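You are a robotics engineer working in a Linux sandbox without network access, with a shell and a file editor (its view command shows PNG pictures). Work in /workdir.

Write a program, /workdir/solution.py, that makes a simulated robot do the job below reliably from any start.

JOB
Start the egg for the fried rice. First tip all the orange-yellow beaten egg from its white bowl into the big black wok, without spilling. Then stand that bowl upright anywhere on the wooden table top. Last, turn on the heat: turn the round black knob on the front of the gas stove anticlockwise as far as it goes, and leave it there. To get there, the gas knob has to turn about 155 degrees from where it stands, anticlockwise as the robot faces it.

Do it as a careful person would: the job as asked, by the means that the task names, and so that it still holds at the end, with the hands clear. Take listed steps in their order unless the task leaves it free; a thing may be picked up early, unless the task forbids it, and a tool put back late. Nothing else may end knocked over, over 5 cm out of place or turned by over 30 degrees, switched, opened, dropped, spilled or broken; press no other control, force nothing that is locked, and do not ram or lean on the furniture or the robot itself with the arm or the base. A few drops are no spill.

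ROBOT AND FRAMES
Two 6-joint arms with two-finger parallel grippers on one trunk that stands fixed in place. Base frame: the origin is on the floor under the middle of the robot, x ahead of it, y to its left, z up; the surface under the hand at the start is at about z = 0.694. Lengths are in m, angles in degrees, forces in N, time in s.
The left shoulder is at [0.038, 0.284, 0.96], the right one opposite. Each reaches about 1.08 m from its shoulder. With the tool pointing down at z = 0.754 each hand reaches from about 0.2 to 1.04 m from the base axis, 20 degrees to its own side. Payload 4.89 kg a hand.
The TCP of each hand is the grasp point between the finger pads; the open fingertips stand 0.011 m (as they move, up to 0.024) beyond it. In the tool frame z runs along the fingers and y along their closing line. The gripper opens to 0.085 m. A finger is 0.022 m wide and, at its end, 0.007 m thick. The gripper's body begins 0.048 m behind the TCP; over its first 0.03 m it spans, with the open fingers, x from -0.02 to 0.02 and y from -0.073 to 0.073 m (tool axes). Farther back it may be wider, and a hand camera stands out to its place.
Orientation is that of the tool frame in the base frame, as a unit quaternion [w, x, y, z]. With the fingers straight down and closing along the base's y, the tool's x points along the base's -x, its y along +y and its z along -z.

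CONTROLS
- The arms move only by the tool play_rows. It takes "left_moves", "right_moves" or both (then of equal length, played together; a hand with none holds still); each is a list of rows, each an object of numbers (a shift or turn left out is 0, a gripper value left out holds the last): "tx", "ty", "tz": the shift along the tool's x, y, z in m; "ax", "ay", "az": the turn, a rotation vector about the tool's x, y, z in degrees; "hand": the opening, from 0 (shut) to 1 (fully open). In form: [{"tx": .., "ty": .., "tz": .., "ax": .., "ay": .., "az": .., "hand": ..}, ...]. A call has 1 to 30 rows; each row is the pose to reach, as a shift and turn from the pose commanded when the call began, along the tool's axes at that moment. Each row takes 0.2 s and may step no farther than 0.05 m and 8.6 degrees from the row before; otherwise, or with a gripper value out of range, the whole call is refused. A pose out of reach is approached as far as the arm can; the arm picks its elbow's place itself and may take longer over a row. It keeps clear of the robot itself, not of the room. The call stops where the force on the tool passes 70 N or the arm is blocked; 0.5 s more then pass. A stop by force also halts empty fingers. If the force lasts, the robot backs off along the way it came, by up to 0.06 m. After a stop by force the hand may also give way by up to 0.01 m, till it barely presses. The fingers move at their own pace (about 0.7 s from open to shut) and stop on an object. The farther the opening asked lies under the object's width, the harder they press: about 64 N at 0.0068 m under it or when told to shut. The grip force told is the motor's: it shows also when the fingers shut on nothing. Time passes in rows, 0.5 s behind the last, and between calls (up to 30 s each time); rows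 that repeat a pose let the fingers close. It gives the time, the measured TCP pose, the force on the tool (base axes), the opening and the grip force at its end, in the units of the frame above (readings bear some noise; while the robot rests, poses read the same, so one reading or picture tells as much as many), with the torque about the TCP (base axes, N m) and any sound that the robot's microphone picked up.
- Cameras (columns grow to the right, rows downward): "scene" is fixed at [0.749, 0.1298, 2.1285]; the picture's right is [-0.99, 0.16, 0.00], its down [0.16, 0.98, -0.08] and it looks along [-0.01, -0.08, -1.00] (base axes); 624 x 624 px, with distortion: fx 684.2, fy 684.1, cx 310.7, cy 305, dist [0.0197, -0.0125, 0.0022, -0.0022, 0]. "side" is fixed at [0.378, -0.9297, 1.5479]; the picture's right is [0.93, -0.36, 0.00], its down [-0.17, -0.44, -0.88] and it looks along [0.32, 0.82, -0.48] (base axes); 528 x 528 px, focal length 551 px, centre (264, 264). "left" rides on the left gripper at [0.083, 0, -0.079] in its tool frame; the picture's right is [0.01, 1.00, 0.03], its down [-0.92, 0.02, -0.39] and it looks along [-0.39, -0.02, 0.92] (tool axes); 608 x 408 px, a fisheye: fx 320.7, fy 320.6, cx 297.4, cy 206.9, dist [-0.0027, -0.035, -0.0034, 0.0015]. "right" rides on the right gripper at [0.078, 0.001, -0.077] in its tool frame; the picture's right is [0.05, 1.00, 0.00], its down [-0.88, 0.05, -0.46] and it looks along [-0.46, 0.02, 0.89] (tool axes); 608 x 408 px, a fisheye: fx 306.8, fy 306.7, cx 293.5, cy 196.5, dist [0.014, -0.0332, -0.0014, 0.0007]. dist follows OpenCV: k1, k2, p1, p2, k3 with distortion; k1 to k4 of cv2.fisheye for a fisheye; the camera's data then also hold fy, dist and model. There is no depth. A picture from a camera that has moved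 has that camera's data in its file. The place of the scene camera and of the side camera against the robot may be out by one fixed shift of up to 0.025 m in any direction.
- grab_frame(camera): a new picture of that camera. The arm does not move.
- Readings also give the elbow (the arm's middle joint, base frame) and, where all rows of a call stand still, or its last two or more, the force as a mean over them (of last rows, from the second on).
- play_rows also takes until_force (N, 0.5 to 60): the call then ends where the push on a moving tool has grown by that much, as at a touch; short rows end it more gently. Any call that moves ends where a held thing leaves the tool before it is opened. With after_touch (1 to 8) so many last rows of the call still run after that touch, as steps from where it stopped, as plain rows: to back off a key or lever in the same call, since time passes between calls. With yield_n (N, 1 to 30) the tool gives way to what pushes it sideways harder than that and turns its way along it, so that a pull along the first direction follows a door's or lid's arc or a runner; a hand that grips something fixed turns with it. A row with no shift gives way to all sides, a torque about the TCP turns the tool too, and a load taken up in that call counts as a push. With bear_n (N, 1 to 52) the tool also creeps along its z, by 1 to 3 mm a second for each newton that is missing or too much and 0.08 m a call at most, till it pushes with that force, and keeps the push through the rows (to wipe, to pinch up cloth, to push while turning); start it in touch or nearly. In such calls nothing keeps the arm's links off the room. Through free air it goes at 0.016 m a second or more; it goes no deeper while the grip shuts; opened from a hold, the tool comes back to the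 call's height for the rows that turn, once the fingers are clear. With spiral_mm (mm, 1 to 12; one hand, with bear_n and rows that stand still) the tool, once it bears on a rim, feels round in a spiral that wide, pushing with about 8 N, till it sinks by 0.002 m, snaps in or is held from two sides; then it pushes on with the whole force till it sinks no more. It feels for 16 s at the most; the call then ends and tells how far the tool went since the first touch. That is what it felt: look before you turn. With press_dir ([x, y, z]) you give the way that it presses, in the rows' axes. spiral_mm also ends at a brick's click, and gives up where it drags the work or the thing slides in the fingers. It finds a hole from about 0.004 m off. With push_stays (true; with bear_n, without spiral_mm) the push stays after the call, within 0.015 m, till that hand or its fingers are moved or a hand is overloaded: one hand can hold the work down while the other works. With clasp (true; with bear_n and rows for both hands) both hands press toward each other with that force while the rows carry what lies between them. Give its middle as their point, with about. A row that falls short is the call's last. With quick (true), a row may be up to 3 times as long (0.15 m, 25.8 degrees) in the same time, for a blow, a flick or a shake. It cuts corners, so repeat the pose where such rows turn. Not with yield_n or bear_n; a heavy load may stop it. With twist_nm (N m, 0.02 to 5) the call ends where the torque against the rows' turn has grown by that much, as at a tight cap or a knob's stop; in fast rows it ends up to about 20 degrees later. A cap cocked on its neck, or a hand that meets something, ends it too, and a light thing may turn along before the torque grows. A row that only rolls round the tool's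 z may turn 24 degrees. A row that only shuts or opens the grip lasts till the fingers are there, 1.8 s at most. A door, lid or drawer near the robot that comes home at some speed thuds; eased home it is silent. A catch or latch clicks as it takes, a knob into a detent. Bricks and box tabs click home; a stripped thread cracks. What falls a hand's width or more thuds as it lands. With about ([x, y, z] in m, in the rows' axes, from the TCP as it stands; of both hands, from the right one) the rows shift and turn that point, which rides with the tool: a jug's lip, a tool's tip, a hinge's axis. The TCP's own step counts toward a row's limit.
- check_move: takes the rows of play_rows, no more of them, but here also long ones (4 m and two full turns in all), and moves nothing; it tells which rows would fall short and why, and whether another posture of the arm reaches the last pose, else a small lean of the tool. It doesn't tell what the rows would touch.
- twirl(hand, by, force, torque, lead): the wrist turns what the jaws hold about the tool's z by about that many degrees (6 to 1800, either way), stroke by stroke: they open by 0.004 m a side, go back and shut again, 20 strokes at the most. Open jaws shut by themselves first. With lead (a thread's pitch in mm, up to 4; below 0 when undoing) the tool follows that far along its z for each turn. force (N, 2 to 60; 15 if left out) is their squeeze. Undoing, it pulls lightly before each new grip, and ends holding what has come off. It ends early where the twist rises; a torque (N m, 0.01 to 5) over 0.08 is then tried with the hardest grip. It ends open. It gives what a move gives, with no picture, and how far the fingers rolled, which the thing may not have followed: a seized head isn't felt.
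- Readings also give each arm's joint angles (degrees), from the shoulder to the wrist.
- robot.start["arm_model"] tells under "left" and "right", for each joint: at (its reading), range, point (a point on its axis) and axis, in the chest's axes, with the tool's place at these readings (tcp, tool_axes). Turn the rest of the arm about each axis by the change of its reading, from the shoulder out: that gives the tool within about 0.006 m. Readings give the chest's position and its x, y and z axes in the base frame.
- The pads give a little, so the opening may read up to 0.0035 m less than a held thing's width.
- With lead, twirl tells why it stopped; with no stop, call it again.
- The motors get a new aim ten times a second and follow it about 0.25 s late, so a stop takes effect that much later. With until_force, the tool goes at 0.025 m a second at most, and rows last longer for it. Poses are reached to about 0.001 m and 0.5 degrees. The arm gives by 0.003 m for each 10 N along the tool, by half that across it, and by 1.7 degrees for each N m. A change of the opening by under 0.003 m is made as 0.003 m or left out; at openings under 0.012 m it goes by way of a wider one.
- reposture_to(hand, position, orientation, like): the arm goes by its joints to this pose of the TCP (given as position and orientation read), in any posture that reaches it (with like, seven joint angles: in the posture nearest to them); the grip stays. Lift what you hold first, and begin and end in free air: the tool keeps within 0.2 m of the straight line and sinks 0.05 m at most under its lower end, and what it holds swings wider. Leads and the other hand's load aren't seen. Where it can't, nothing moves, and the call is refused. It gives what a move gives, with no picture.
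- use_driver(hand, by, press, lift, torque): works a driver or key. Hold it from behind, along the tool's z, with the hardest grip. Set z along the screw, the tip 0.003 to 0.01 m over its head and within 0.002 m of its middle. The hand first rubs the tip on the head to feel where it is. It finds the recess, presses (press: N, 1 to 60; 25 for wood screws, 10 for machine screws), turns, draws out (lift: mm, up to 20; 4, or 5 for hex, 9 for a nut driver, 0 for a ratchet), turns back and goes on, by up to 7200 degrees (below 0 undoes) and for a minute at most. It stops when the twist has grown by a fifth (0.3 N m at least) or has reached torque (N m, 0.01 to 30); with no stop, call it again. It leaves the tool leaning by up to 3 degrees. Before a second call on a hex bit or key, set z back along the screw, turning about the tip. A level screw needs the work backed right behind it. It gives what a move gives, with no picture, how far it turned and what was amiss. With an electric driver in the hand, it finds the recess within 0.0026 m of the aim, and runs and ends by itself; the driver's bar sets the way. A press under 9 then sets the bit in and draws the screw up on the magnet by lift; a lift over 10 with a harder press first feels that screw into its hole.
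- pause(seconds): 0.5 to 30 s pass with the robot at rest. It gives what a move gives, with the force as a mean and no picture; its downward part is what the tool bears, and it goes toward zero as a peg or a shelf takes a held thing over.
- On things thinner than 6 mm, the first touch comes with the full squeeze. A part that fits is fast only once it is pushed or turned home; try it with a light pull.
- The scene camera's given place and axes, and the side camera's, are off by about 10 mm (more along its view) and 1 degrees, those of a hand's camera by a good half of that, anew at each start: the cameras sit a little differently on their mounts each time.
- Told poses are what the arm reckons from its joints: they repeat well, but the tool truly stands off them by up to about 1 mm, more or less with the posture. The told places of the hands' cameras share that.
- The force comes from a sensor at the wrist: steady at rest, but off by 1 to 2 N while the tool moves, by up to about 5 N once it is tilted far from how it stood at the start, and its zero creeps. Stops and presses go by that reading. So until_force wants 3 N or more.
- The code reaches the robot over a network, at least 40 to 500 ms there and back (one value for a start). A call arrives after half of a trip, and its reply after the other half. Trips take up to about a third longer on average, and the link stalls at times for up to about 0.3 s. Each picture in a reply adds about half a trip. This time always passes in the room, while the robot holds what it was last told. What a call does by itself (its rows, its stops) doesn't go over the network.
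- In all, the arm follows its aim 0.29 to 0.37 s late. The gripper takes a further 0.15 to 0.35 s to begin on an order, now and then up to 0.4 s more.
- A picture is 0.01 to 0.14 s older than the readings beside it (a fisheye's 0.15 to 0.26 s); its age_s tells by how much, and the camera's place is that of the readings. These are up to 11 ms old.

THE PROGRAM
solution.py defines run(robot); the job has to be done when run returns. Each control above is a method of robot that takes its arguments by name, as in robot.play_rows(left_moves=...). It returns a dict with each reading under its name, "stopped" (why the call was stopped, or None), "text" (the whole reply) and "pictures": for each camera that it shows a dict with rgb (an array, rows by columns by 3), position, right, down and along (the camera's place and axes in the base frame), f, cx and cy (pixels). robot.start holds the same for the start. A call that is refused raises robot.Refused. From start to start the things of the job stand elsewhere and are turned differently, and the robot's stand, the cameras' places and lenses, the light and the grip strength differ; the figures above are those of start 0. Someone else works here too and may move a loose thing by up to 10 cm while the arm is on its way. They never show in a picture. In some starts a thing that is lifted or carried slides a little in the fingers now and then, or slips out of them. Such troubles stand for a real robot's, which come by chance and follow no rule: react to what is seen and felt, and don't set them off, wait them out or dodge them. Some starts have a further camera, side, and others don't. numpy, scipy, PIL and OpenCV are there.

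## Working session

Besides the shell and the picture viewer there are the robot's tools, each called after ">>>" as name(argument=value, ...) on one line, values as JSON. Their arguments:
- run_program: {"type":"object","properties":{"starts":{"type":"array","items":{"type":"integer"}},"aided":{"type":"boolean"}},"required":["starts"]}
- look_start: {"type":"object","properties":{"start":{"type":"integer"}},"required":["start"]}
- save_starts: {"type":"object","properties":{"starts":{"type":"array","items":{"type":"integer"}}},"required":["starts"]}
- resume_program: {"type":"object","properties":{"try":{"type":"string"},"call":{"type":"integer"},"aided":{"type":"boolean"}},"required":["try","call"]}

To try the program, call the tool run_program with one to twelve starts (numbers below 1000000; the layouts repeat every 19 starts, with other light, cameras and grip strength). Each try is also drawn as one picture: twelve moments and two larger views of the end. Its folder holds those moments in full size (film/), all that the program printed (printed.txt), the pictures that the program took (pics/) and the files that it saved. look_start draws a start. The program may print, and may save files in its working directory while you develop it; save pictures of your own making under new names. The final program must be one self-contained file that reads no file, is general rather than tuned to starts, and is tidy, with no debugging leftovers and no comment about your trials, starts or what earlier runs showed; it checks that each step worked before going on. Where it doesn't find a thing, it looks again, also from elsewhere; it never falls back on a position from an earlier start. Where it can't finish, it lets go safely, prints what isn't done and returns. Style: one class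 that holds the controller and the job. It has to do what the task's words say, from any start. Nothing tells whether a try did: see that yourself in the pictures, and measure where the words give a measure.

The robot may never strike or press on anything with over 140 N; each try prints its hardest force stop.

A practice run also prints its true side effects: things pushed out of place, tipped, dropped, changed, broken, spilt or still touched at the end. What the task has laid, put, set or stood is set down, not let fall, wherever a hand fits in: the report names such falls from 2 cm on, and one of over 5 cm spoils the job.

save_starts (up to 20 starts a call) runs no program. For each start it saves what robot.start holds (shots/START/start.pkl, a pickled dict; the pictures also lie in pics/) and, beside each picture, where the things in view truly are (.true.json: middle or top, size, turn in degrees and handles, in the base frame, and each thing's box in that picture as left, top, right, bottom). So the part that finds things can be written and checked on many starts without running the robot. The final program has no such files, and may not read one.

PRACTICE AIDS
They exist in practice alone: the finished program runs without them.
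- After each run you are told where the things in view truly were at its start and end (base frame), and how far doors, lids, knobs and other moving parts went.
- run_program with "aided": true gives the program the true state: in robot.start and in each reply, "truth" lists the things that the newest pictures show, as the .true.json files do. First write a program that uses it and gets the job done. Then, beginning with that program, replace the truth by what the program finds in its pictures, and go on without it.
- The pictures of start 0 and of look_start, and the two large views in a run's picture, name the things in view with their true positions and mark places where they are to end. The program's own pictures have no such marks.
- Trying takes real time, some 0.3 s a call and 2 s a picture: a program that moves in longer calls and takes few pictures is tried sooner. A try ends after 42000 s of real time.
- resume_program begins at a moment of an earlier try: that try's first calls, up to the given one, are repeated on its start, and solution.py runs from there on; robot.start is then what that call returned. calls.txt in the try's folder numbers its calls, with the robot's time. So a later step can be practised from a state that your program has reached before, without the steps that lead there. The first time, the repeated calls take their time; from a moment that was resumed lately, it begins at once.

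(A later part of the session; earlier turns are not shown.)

View /workdir/pics/m1.png

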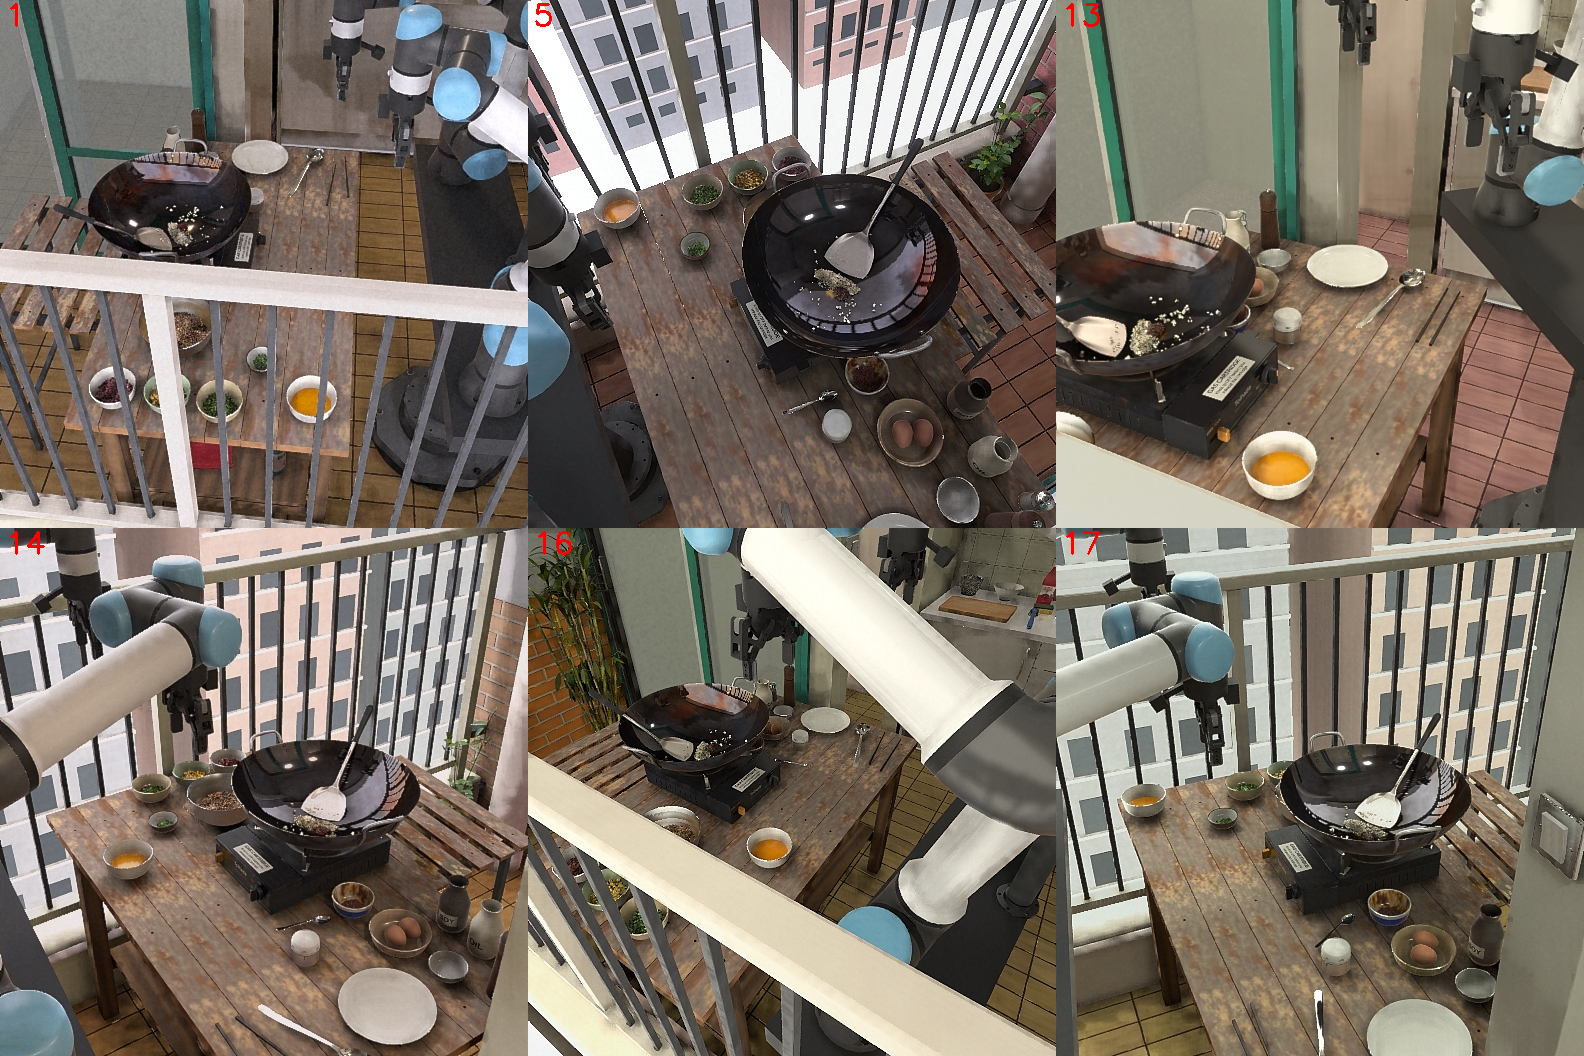

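View /workdir/pics/m2.png

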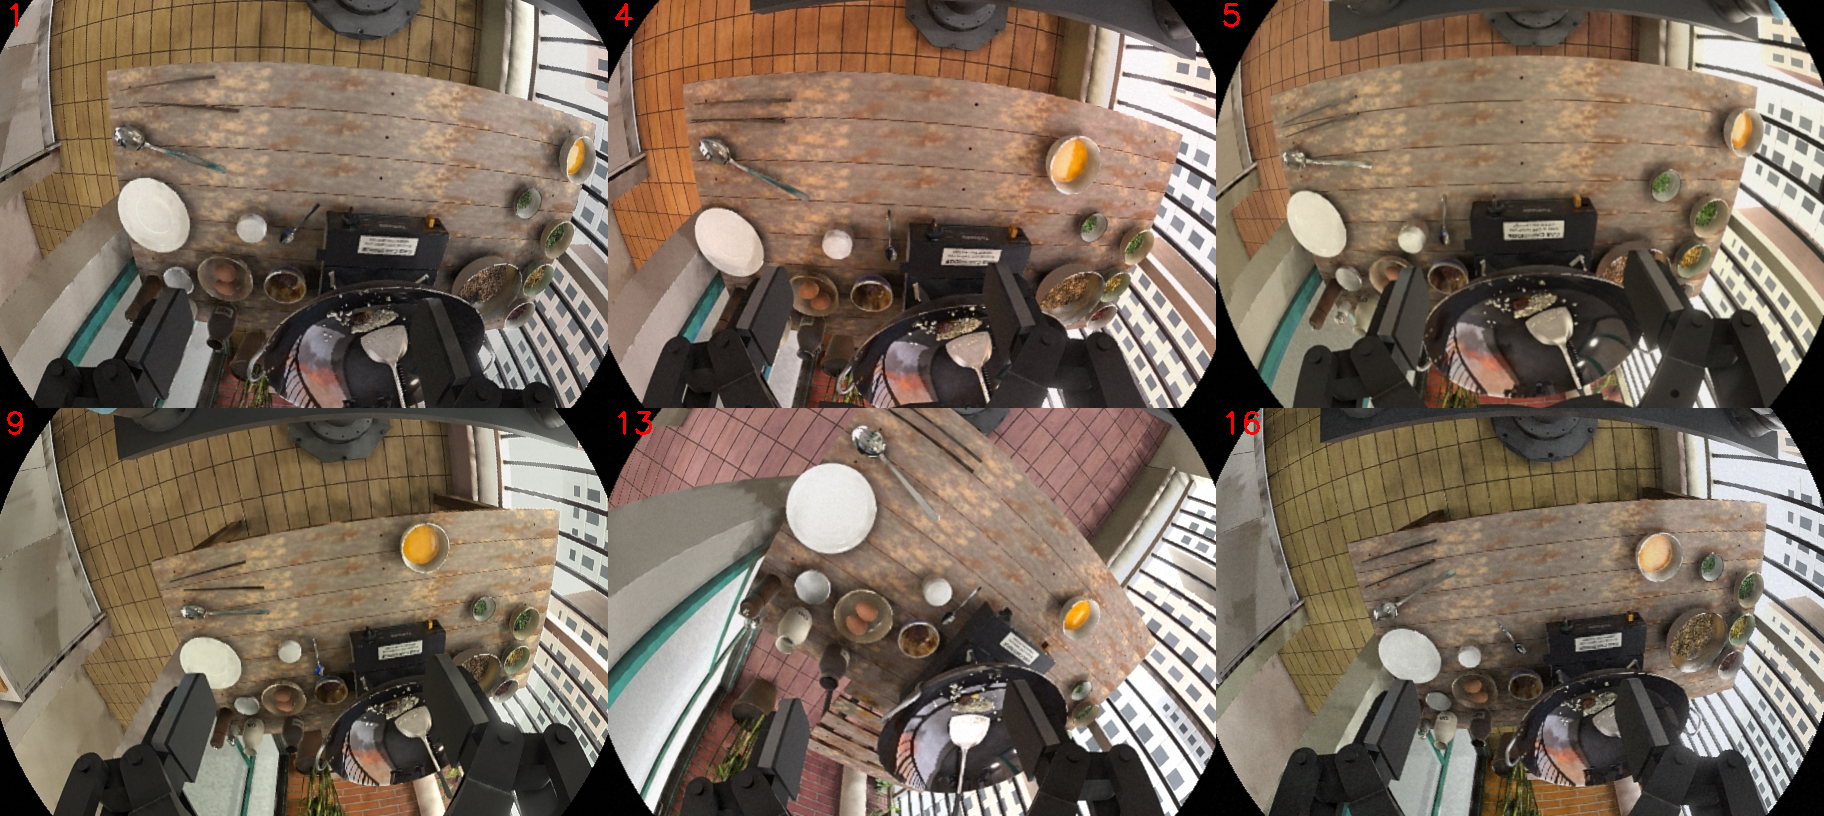

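```bash
mkdir -p /workdir/dev; cd /workdir/dev; cat > lib.py <<'E'
import numpy as np, cv2, pickle
from scipy.spatial.transform import Rotation as Rot, Slerp
Z=np.array([0,0,1.])
def unit(v):
    v=np.asarray(v,float); return v/np.linalg.norm(v,axis=-1,keepdims=True)
def rot(axis,deg): return Rot.from_rotvec(unit(axis)*np.radians(deg)).as_matrix()
def frame(z,x):
    z=unit(z); x=np.asarray(x,float); x=unit(x-z*(x@z)); return np.column_stack([x,np.cross(z,x),z])
def cam_axes(p):
    u,_,vt=np.linalg.svd(np.column_stack([p['right'],p['down'],p['along']])); return u@vt
def project(p,P):
    c=(np.asarray(P,float)-p['position'])@cam_axes(p)
    x,y,z=c[...,0],c[...,1],c[...,2]
    d=p.get('dist')
    if p.get('model')=='fisheye':
        r=np.hypot(x,y)+1e-12; t=np.arctan2(r,z); t2=t*t
        k=t*(1+t2*(d[0]+t2*(d[1]+t2*(d[2]+t2*d[3]))))/r
        a,b=x*k,y*k
    else:
        a,b=x/z,y/z
        if d is not None:
            r2=a*a+b*b; k=1+r2*(d[0]+r2*(d[1]+r2*d[4]))
            a,b=a*k+2*d[2]*a*b+d[3]*(r2+2*a*a), b*k+d[2]*(r2+2*b*b)+2*d[3]*a*b
    return np.stack([p['cx']+p['f']*a,p['cy']+p.get('fy',p['f'])*b],-1)
def rays(p,uv):
    uv=np.asarray(uv,float).reshape(-1,1,2)
    K=np.array([[p['f'],0,p['cx']],[0,p.get('fy',p['f']),p['cy']],[0,0,1]])
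    if p.get('model')=='fisheye':
        a=(uv[:,0]-K[:2,2])/[K[0,0],K[1,1]]; r=np.linalg.norm(a,axis=1)+1e-12; t=r.copy(); d=p['dist']
        for _ in range(20):
            t2=t*t; t=np.minimum(r/(1+t2*(d[0]+t2*(d[1]+t2*(d[2]+t2*d[3])))),1.5)
        c=np.column_stack([a*(np.sin(t)/r)[:,None],np.cos(t)])
    else:
        a=cv2.undistortPoints(uv,K,np.asarray(p.get('dist',np.zeros(5)),float))[:,0]
        c=unit(np.column_stack([a,np.ones(len(a))]))
    return c@cam_axes(p).T
def onplane(p,uv,z):
    r=rays(p,uv); return p['position']+r*((z-p['position'][2])/r[:,2])[:,None]
def triang(obs):
    A=np.zeros((3,3));b=np.zeros(3)
    for p,uv in obs:
        r=rays(p,uv)[0]; M=np.eye(3)-np.outer(r,r); A+=M; b+=M@p['position']
    return np.linalg.solve(A,b)
class Arm:
    def __init__(s,start,h):
        m=start['arm_model'][h]; s.m={k:np.array(v) for k,v in m.items()}; s.c=np.array(start['chest position'])
        s.J=[0,1,3,4,5,6]
    def fk(s,q):
        m=s.m;R=np.eye(3);t=s.c.copy();pts=[];axs=[]
        for j in s.J:
            pts.append(R@m['point'][j]+t); axs.append(R@unit(m['axis'][j]))
            r=rot(m['axis'][j],q[j]-m['at'][j]); t=t+R@(m['point'][j]-r@m['point'][j]); R=R@r
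        return R@m['tcp']+t,R@m['tool_axes'].T,np.array(pts),np.array(axs)
    def ik(s,p,R,q):
        q=np.array(q,float)
        for _ in range(40):
            a,B,pts,axs=s.fk(q)
            e=np.r_[p-a,Rot.from_matrix(R@B.T).as_rotvec()]
            if np.linalg.norm(e)<1e-4: return q
            J=np.vstack([np.cross(axs,a-pts).T,axs.T])
            d=np.linalg.solve(J.T@J+1e-5*np.eye(6),J.T@e); d*=min(1,.4/np.abs(d).max())
            q[s.J]+=np.degrees(d)
        return None
class Ctl:
    def __init__(s,robot):
        s.r=robot; s.last=robot.start; s.n=0; s.truth={}; s.take(robot.start)
    def take(s,rep):
        if 'left_position' in rep: s.last=rep
        tr=rep.get('truth')
        if tr:
            for t in (tr['things'] if isinstance(tr,dict) else tr): s.truth[t['name']]=t
        return rep
    def pose(s,h):
        w,x,y,z=s.last[h+'_orientation']; return np.array(s.last[h+'_position']),Rot.from_quat([x,y,z,w]).as_matrix()
    def path(s,h,wps,step=.04,turn=7,hand=None,**kw):
        p,R=s.pose(h); poses=[]
        for P,Q in wps:
            rv=Rot.from_matrix(Q@R.T).as_rotvec()
            n=max(1,int(np.ceil(max(np.linalg.norm(P-p)/step,np.degrees(np.linalg.norm(rv))/turn))))
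            poses+=[(p+(P-p)*k/n,Rot.from_rotvec(rv*k/n).as_matrix()@R) for k in range(1,n+1)]
            p,R=P,Q
        for i in range(0,len(poses),30):
            p,R=s.pose(h); rows=[]
            for P,Q in poses[i:i+30]:
                row=dict(zip(['tx','ty','tz','ax','ay','az'],map(float,np.r_[R.T@(P-p),Rot.from_matrix(R.T@Q).as_rotvec(degrees=True)])))
                if hand is not None: row['hand']=hand
                rows.append(row)
            rep=s.take(s.r.play_rows(**{h+'_moves':rows},**kw))
            if rep['stopped']:
                print('STOP',rep['stopped']); break
        return rep
    def move(s,h,P,Q,**kw): return s.path(h,[(np.asarray(P,float),Q)],**kw)
    def grip(s,h,gap,**kw):
        return s.take(s.r.play_rows(**{h+'_moves':[{'hand':gap/.085}]*3},**kw))
    def snap(s,cam,tag=''):
        rep=s.take(s.r.grab_frame(camera=cam)); p=rep['pictures'][cam]
        pickle.dump(dict(p,truth=dict(s.truth),read={k:v for k,v in s.last.items() if k not in('pictures','truth')}),open(f'v{s.n:02d}_{cam}{tag}.pkl','wb')); s.n+=1
        return p
    def show(s,h,tag=''):
        l=s.last; print(tag,l['t'],l[h+'_position'],'F',l[h+'_wrist_force'],'T',l[h+'_ft_torque'],'gap',l[h+'_finger_gap'],l[h+'_finger_force'],'q',l[h+'_joint angles'])
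E
cat > e1.py <<'E'
def run(robot):
    c=Ctl(robot); print(robot.start['truth'])
    k=c.truth['gas knob']; K=np.array(k['centre']); n=unit(k['axis'])
    b=c.truth['white egg bowl']; B=np.array(b['centre'])
    def tool(pitch): 
        z=-n*np.cos(np.radians(pitch))-Z*np.sin(np.radians(pitch)); return frame(z,n-Z)
    R=tool(70); rep=c.move('right',K+n*.13+Z*.2,R); print(rep['text'],rep['pictures'].keys()); c.snap('right')
    R=tool(60); c.move('right',K+n*.08+Z*.08,R); c.snap('right'); c.show('right')
    R=tool(50); c.move('right',K+n*.035+Z*.04,R); c.snap('right'); c.snap('side'); c.snap('scene'); c.show('right')
    R=frame(-Z,[-1,0,0]); c.move('left',B+[0,.1,.25],R); c.snap('left')
    R=frame([0,-.6,-1],[0,1,0]); c.move('left',B+[0,.13,.1],R); c.snap('left');c.show('left')
    R=frame([0,-1,-1],[0,1,0]); c.move('left',B+[0,.09,.03],R); c.snap('left');c.show('left'); c.snap('side'); c.snap('right')
    print(robot.grab_frame(camera='scene')['text'])
E
cat lib.py e1.py > ../solution.py
```

```text
(no output)
```

>>> run_program(starts=[0], aided=true)

```text
start 0: the program ran to its end; ended at 19 s after 17 calls; force stops 0; side effects: none; picture: runs/002_start0/film.png
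truly, at the start (base frame, m): white egg bowl middle [0.565, 0.097, 0.723], turned 32.0 degrees; wok middle [0.918, 0.024, 0.871], turned -88.0 degrees; gas knob middle [0.69, -0.05, 0.737], turned to 0.0 degrees (shut 0.0, open 160.0)
truly, at the end (base frame, m): white egg bowl middle [0.565, 0.097, 0.723], turned 32.0 degrees; wok middle [0.918, 0.024, 0.871], turned -88.0 degrees; gas knob middle [0.69, -0.05, 0.737], turned to 0.0 degrees (shut 0.0, open 160.0); cartridge bay lid middle [0.738, 0.022, 0.772], turned to -0.0 degrees (shut 0.0, open 105.0); gas cartridge middle [0.739, 0.018, 0.735], turned 0.0 degrees; teaspoon middle [0.751, -0.137, 0.701], turned -51.0 degrees; cartridge lock slider middle [0.714, 0.109, 0.734], slid to 0.0221 (shut 0.0, open 0.022); brown dish middle [0.636, 0.355, 0.71], turned -93.0 degrees; dial middle [0.755, -0.234, 0.739], turned to 0.0 degrees (shut 0.0, open 355.0); kitchen timer middle [0.755, -0.234, 0.71], turned -47.0 degrees; blue paste bowl middle [0.865, -0.168, 0.718], turned -56.0 degrees; gas stove middle [0.869, 0.029, 0.756], turned -88.0 degrees; beige prep bowl middle [0.727, 0.443, 0.719], turned -34.0 degrees; steel rice bowl middle [0.869, 0.282, 0.734], turned -135.0 degrees; egg middle [0.879, -0.301, 0.72], turned 169.0 degrees; beige egg dish middle [0.891, -0.299, 0.713], turned -88.0 degrees
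truly, parts that move: gas knob turns from 0 (shut) to 160 (open) degrees: 0 at the start, 0 to 0 on the way, 0 at the end; cartridge bay lid turns from 0 (shut) to 105 (open) degrees: -0 at the start, -0 to -0 on the way, -0 at the end; cartridge lock slider slides from 0 (shut) to 22 (open) mm: 22.1 at the start, 22.1 to 22.1 on the way, 22.1 at the end; dial turns from 0 (shut) to 355 (open) degrees: 0 at the start, 0 to 0 on the way, 0 at the end
[{'name': 'white egg bowl', 'centre': [0.565, 0.097, 0.723], 'size': [0.115, 0.112, 0.056], 'yaw': 32.0, 'tilt': 0, 'foot_top_z': [0.694, 0.751]}, {'name': 'wok', 'centre': [0.918, 0.024, 0.871], 'size': [0.475, 0.423, 0.156], 'yaw': -88.0, 'tilt': 0, 'foot_top_z': [0.792, 0.95], 'handles': [[0.881, 0.252, 0.942], [0.898, -0.204, 0.942]]}, {'name': 'gas knob', 'centre': [0.69, -0.05, 0.737], 'handles': [[0.682, -0.051, 0.737]], 'moves': 'turns', 'axis': [-1.0, -0.03, 0.0], 'pivot': [0.698, -0.05, 0.737], 'now': 0.0, 'shut_open': [0.0, 160.0]}]
t: 2.6
left_position: [0.4161, 0.2282, 1.2789]
left_orientation: [0.002, 0.001, 1.0, 0.0]
left_wrist_force: [0.0, 0.0, -0.2]
left_ft_torque: [0.02, 0.0, 0.0]
left_finger_gap: 0.0851
left_finger_force: 0.0
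left_joint angles: [9.0, -11.3, 0.0, 79.8, 68.6, 90.1, 8.9]
left_elbow: [-0.0241, 0.426, 1.377]
right_position: [0.5599, -0.0541, 0.9372]
right_orientation: [0.173, -0.016, 0.985, 0.003]
right_wrist_force: [-0.1, -0.5, 1.3]
right_ft_torque: [0.06, 0.04, 0.04]
right_finger_gap: 0.0851
right_finger_force: 0.1
right_joint angles: [27.0, 17.3, 0.0, 109.1, 144.5, 98.4, 23.9]
right_elbow: [0.1689, -0.356, 1.366]
right joints allow a turn about the tool's z of: [150.0, -200.0]
chest position: [0.0, -0.0001, 0.96]
chest axes: [[1.0, 0.0, 0.0], [0.0, 1.0, 0.0], [0.0, 0.0, 1.0]] dict_keys([])
 4.8 [0.61, -0.0529, 0.8173] F [0.3, -0.6, 1.2] T [0.07, 0.14, 0.05] gap 0.0851 0.1 q [26.4, 34.9, 0.0, 111.9, 174.3, 102.0, 21.8]
 6.5 [0.6554, -0.0506, 0.777] F [-0.5, -0.4, 1.7] T [0.05, 0.1, 0.05] gap 0.0851 0.1 q [26.1, 46.1, 0.0, 108.3, 191.9, 105.3, 19.1]
 14.8 [0.565, 0.2266, 0.8228] F [0.9, -0.3, 1.3] T [0.15, 0.11, -0.03] gap 0.0851 0.0 q [-7.6, 22.1, 0.0, 121.6, 139.0, 59.1, -99.0]
 16.8 [0.5652, 0.1875, 0.7532] F [0.7, 0.1, 0.8] T [0.04, 0.11, -0.07] gap 0.0851 0.1 q [-8.3, 35.9, 0.0, 122.8, 150.6, 45.9, -101.4]
taken
```

```bash
cd /workdir; ls -R runs/002_start0; cat runs/002_start0/calls.txt | cut -c1-200; cat > dev/mv.py <<'E'
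import sys,pickle,cv2,numpy as np
# mv.py out ncols scale files...
out,n,sc=sys.argv[1],int(sys.argv[2]),float(sys.argv[3]); ims=[]
import os
g=float(os.environ.get('G',1))
for f in sys.argv[4:]:
    im=pickle.load(open(f,'rb'))['rgb'][:,:,::-1] if f.endswith('pkl') else cv2.imread(f)
    im=(255*(im/255.)**g).astype(np.uint8)
    im=cv2.resize(im,None,fx=sc,fy=sc,interpolation=cv2.INTER_CUBIC if sc>1 else cv2.INTER_AREA); cv2.putText(im,f[-28:],(3,12),0,.4,(0,255,255),1); ims.append(im)
H=max(i.shape[0] for i in ims);W=max(i.shape[1] for i in ims)
M=np.zeros((H*-(-len(ims)//n),W*n,3),np.uint8)
for k,i in enumerate(ims): M[k//n*H:k//n*H+i.shape[0],k%n*W:k%n*W+i.shape[1]]=i
cv2.imwrite(out,M)
E
G=0.7 python3 dev/mv.py pics/m1.png 2 1.5 runs/002_start0/v0[1256]*.pkl runs/002_start0/v07*.pkl runs/002_start0/v00*.pkl
```

```text
runs/002_start0:
calls.txt
film
film.png
pics
printed.txt
solution.py
v00_right.pkl
v01_right.pkl
v02_right.pkl
v03_side.pkl
v04_scene.pkl
v05_left.pkl
v06_left.pkl
v07_left.pkl
v08_side.pkl
v09_right.pkl

runs/002_start0/film:
00_0s.png
01_0s.png
02_5s.png
03_5s.png
04_8s.png
05_8s.png
06_15s.png
07_15s.png
08_18s.png
09_18s.png
10_19s.png
11_19s.png

runs/002_start0/pics:
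000_left.json
000_left.png
000_right.json
000_right.png
000_scene.json
000_scene.png
000_side.json
000_side.png
002_right.json
002_right.png
004_right.json
004_right.png
007_right.json
007_right.png
008_side.json
008_side.png
009_scene.json
009_scene.png
011_left.json
011_left.png
014_left.json
014_left.png
016_left.json
016_left.png
017_side.json
017_side.png
018_right.json
018_right.png
019_scene.json
019_scene.png
1 2.6 s play_rows
2 2.9 s grab_frame
3 4.8 s play_rows
4 5.1 s grab_frame
5 6.5 s play_rows
6 6.8 s grab_frame
7 7.2 s grab_frame
8 7.7 s grab_frame
9 10.6 s play_rows
10 10.9 s grab_frame
11 14.8 s play_rows
12 15.1 s grab_frame
13 16.8 s play_rows
14 17.1 s grab_frame
15 17.5 s grab_frame
16 17.9 s grab_frame
17 18.4 s grab_frame
```

View /workdir/pics/m1.png

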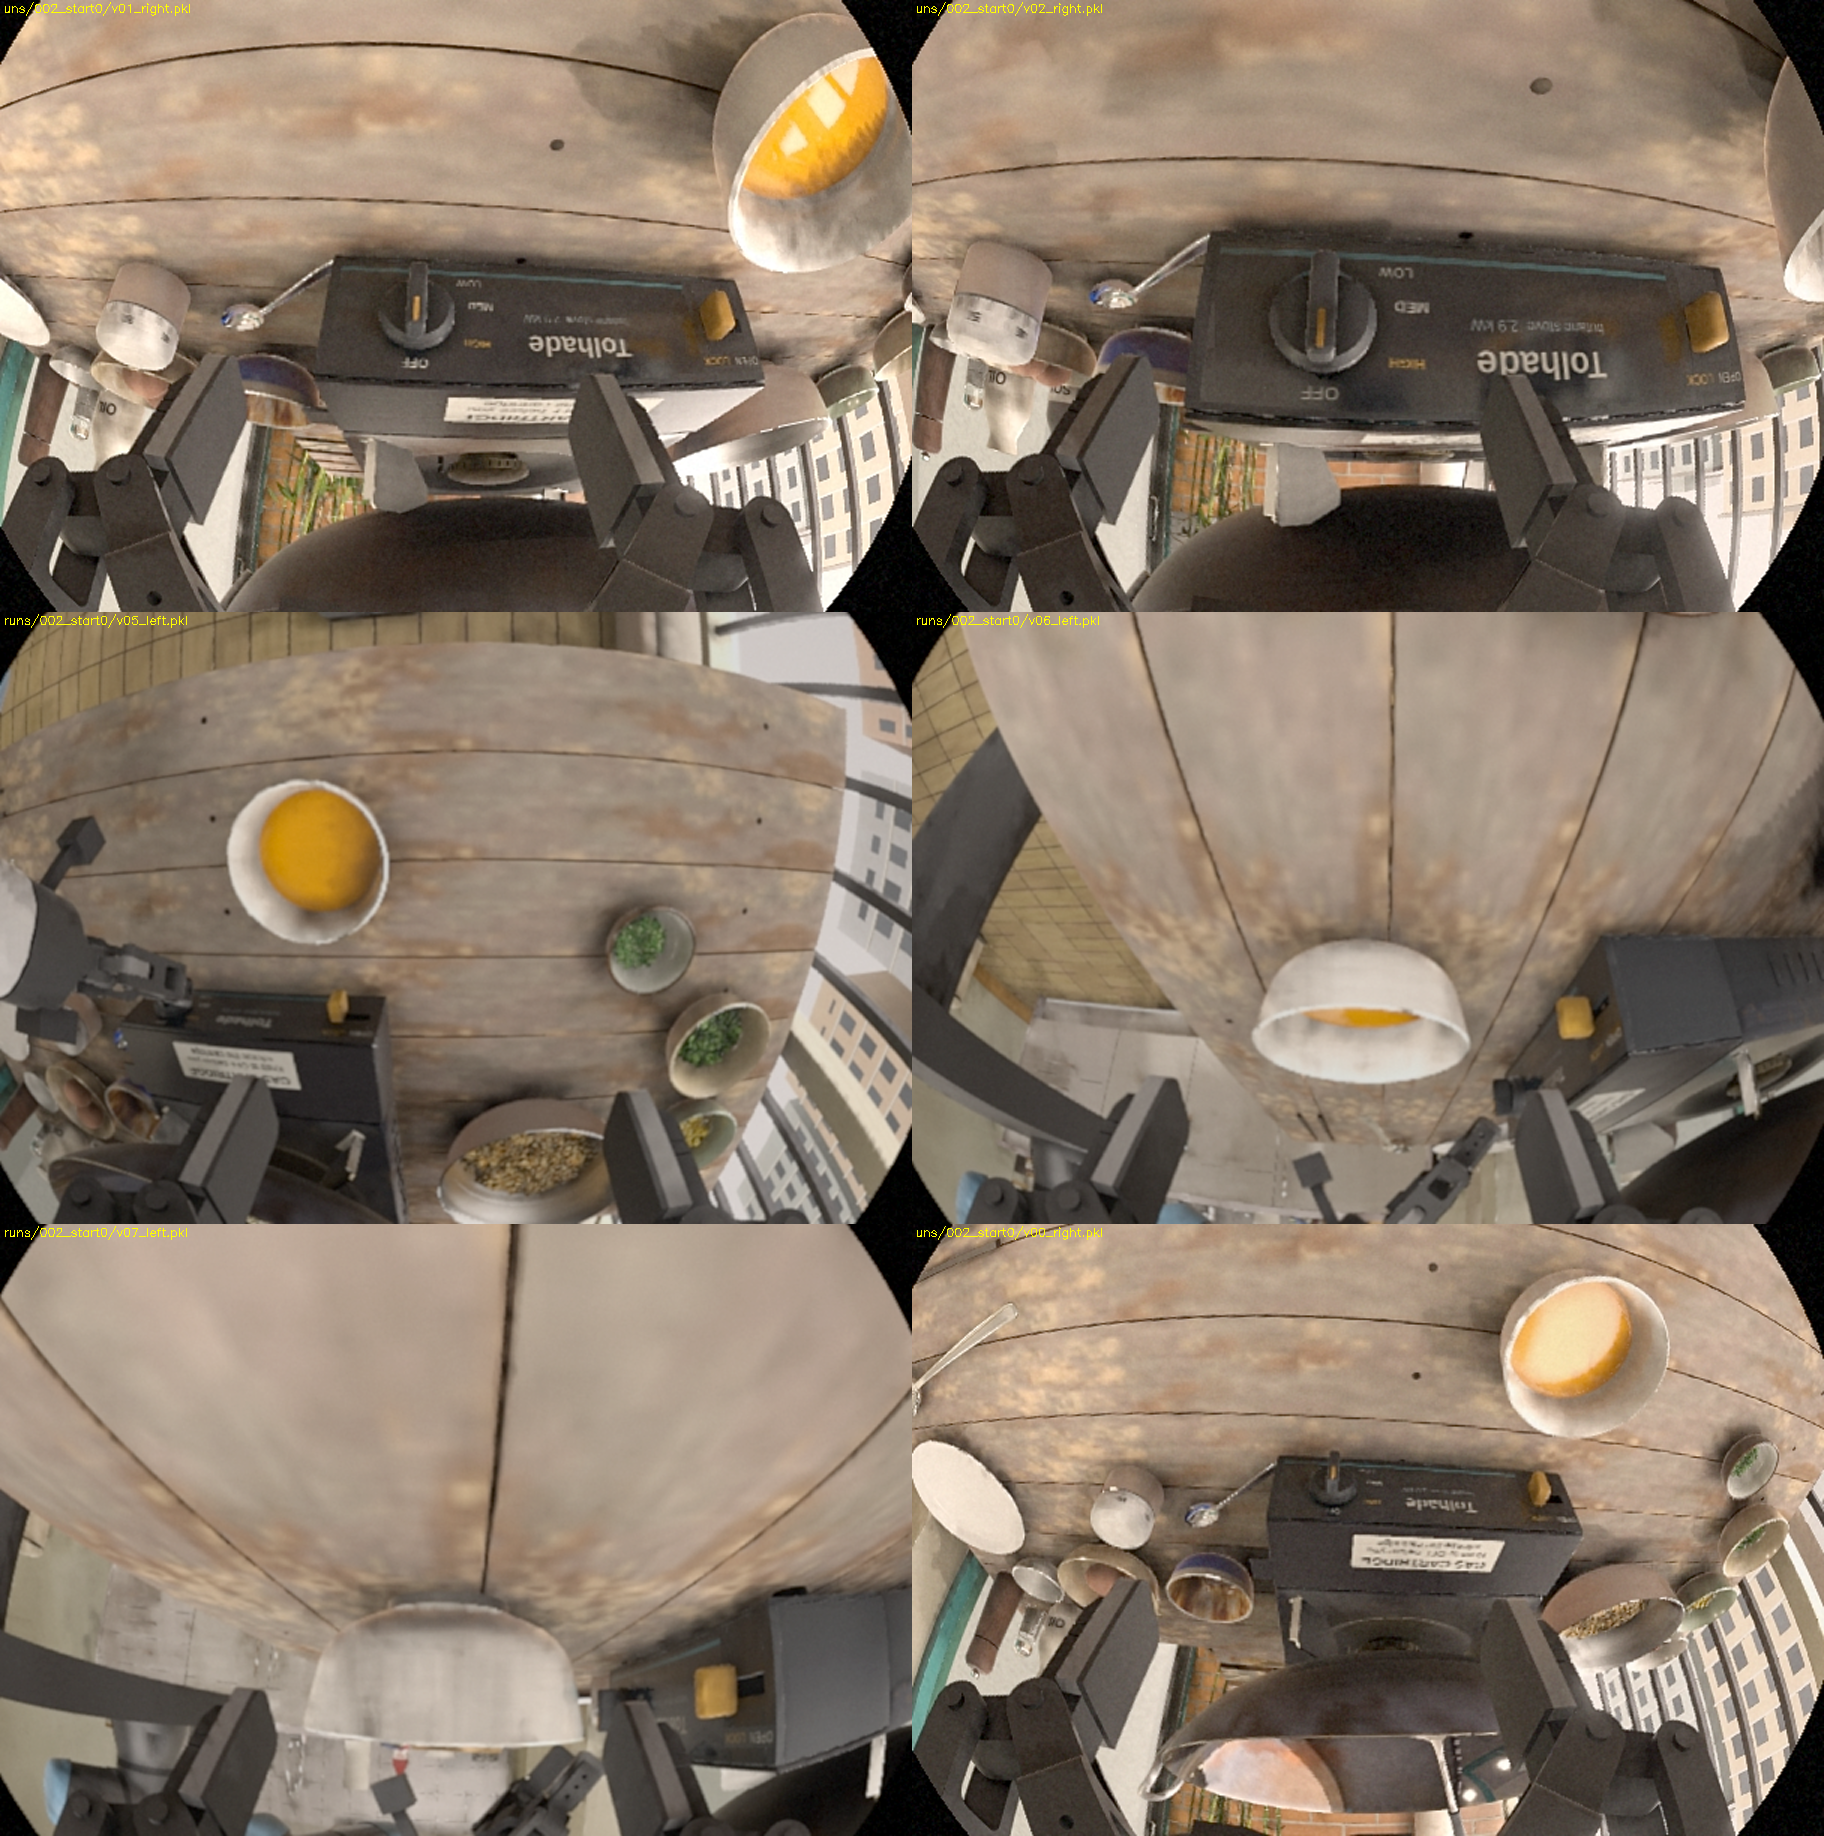

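View /workdir/runs/002_start0/film.png

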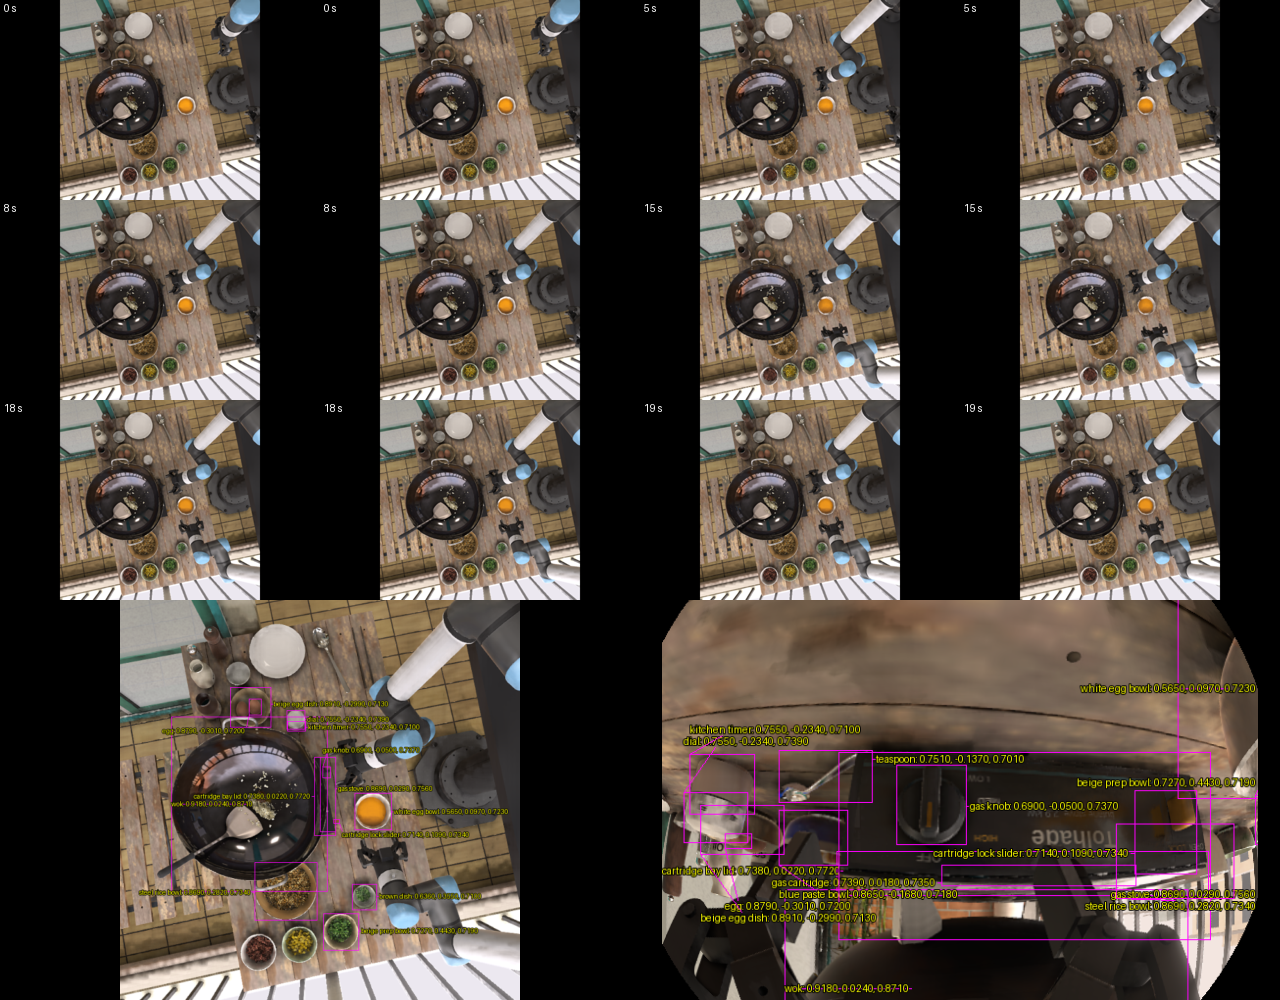

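```bash
cd /workdir/dev; cat > m1.py <<'E'
from lib import *
L=lambda n:pickle.load(open('../runs/002_start0/'+n+'.pkl','rb'))
v0,v1,v2,v5,v6,v7=[L(n) for n in 'v00_right v01_right v02_right v05_left v06_left v07_left'.split()]
def rect(p,o,a,b,ra,rb,res):
    A,B=np.meshgrid(np.arange(*ra,res),np.arange(*rb,res)); uv=project(p,o+A[...,None]*a+B[...,None]*b).astype(np.float32)
    return cv2.remap(p['rgb'],uv[...,0],uv[...,1],cv2.INTER_CUBIC)[:,:,::-1]
n=unit([-1,-.035,0]); r=np.cross(Z,n); K=np.array([.698,-.05,.737])
rows=[]
for p in (v0,v1,v2):
    row=[]
    for d in (0,.008,.024):
        im=(255*(rect(p,K+n*d,r,-Z,(-.04,.04),(-.04,.04),.00025)/255.)**.6).astype(np.uint8).copy()
        for t in range(0,320,40):
            for u in range(0,320,40): cv2.circle(im,(t,u),1,(0,255,0),-1)
        row.append(im)
    rows.append(np.hstack(row))
cv2.imwrite('../pics/m1.png',np.vstack(rows))
def T(name,*o):
    P=triang([(p,np.array(uv)/1.5-.17) for p,uv in o]); print(name,P.round(4),'n,r,z',np.round([(P-K)@n,(P-K)@r,(P-K)[2]],4))
T('mark',(v0,(1334-912,1471-1224)),(v1,(417,307)),(v2,(1321-912,327)))
T('slider',(v0,(1537-912,1486-1224)),(v1,(720,313)),(v2,(1712-912,320)),(v5,(338,1002-612)),(v6,(1572-912,1016-612)))
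T('label fr',(v0,(1356-912,1535-1224)),(v5,(173,1041-612)),(v1,(447,398)))
T('label fl',(v0,(1503-912,1541-1224)),(v5,(293,1052-612)),(v1,(663,398)))
T('label bl',(v0,(1491-912,1573-1224)),(v5,(301,1090-612)))
T('label br',(v0,(1351-912,1567-1224)),(v5,(188,1078-612)))
T('stove top fl',(v0,(1582-912,1533-1224)),(v5,(376,1040-612)),(v1,(763,385)))
T('stove bot fl',(v0,(1569-912,1475-1224)),(v5,(385,997-612)),(v1,(735,281)))
T('stove top fr',(v0,(1270-912,1520-1224)),(v2,(1187-912,411)),(v1,(316,375)))
T('stove bot fr',(v0,(1279-912,1457-1224)),(v2,(1211-912,234)),(v1,(335,257)))
im=rect(v7,np.array([.565,.097,.694]),np.array([1.,0,0]),-Z,(-.07,.07),(-.08,.02),.0002).copy()
for t in range(0,700,50):
    for u in range(0,500,50): cv2.circle(im,(t,u),1,(0,255,0),-1)
cv2.imwrite('../pics/m2.png',im); print(v7['position'])
E
python3 m1.py
```

```text
mark [ 0.6744 -0.0548  0.7438] n,r,z [0.0237 0.0039 0.0068]
slider [0.6809 0.1037 0.7358] n,r,z [ 0.0117 -0.1542 -0.0012]
label fr [ 0.711 -0.038  0.772] n,r,z [-0.0134 -0.0116  0.035 ]
label fl [0.7087 0.074  0.7709] n,r,z [-0.015  -0.1235  0.0339]
label bl [0.7469 0.0749 0.7731] n,r,z [-0.0533 -0.1231  0.0361]
label br [ 0.7539 -0.0379  0.7697] n,r,z [-0.0563 -0.0102  0.0327]
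stove top fl [0.6957 0.1389 0.7689] n,r,z [-0.0043 -0.1889  0.0319]
stove bot fl [0.693  0.1402 0.7051] n,r,z [-0.0017 -0.1902 -0.0319]
stove top fr [ 0.7021 -0.099   0.768 ] n,r,z [-0.0024  0.0491  0.031 ]
stove bot fr [ 0.7039 -0.1007  0.6983] n,r,z [-0.0041  0.0509 -0.0387]
[0.5645 0.3011 0.7516]
```

View /workdir/pics/m1.png

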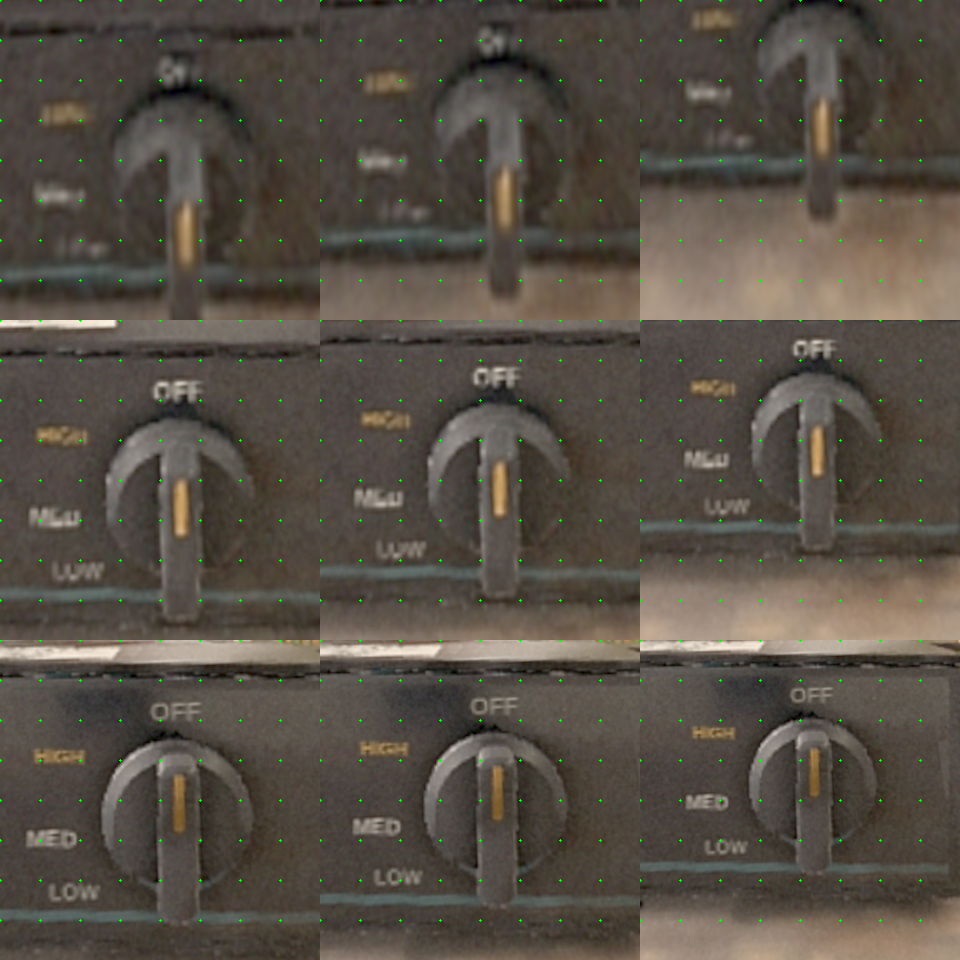

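View /workdir/pics/m2.png

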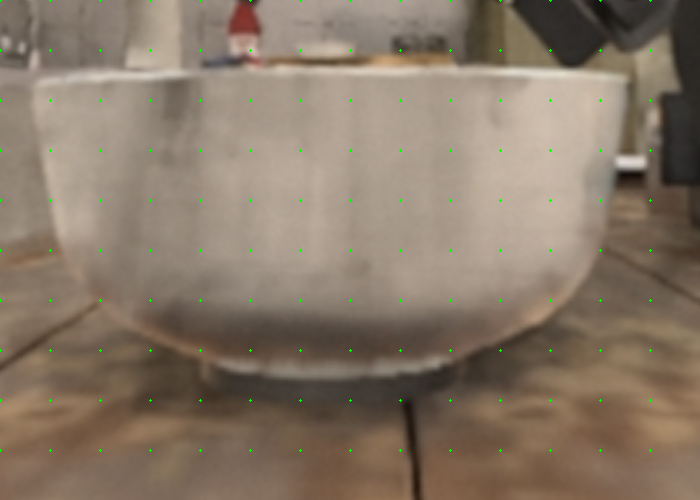

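>>> save_starts(starts=[19,20,21,22,23,24,25,26,27,28,29,30,31,32,33,34,35,36,37])

```text
shots/19: start.pkl, pics/000_scene.true.json, pics/000_right.true.json, pics/000_left.true.json, pics/000_side.true.json
shots/20: start.pkl, pics/000_scene.true.json, pics/000_right.true.json, pics/000_left.true.json, pics/000_side.true.json
shots/21: start.pkl, pics/000_scene.true.json, pics/000_right.true.json, pics/000_left.true.json, pics/000_side.true.json
shots/22: start.pkl, pics/000_scene.true.json, pics/000_right.true.json, pics/000_left.true.json, pics/000_side.true.json
shots/23: start.pkl, pics/000_scene.true.json, pics/000_right.true.json, pics/000_left.true.json, pics/000_side.true.json
shots/24: start.pkl, pics/000_scene.true.json, pics/000_right.true.json, pics/000_left.true.json, pics/000_side.true.json
shots/25: start.pkl, pics/000_scene.true.json, pics/000_right.true.json, pics/000_left.true.json, pics/000_side.true.json
shots/26: start.pkl, pics/000_scene.true.json, pics/000_right.true.json, pics/000_left.true.json, pics/000_side.true.json
shots/27: start.pkl, pics/000_scene.true.json, pics/000_right.true.json, pics/000_left.true.json, pics/000_side.true.json
shots/28: start.pkl, pics/000_scene.true.json, pics/000_right.true.json, pics/000_left.true.json, pics/000_side.true.json
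shots/29: start.pkl, pics/000_scene.true.json, pics/000_right.true.json, pics/000_left.true.json, pics/000_side.true.json
shots/30: start.pkl, pics/000_scene.true.json, pics/000_right.true.json, pics/000_left.true.json, pics/000_side.true.json
shots/31: start.pkl, pics/000_scene.true.json, pics/000_right.true.json, pics/000_left.true.json, pics/000_side.true.json
shots/32: start.pkl, pics/000_scene.true.json, pics/000_right.true.json, pics/000_left.true.json, pics/000_side.true.json
shots/33: start.pkl, pics/000_scene.true.json, pics/000_right.true.json, pics/000_left.true.json, pics/000_side.true.json
shots/34: start.pkl, pics/000_scene.true.json, pics/000_right.true.json, pics/000_left.true.json, pics/000_side.true.json
shots/35: start.pkl, pics/000_scene.true.json, pics/000_right.true.json, pics/000_left.true.json, pics/000_side.true.json
shots/36: start.pkl, pics/000_scene.true.json, pics/000_right.true.json, pics/000_left.true.json, pics/000_side.true.json
shots/37: start.pkl, pics/000_scene.true.json, pics/000_right.true.json, pics/000_left.true.json, pics/000_side.true.json
```

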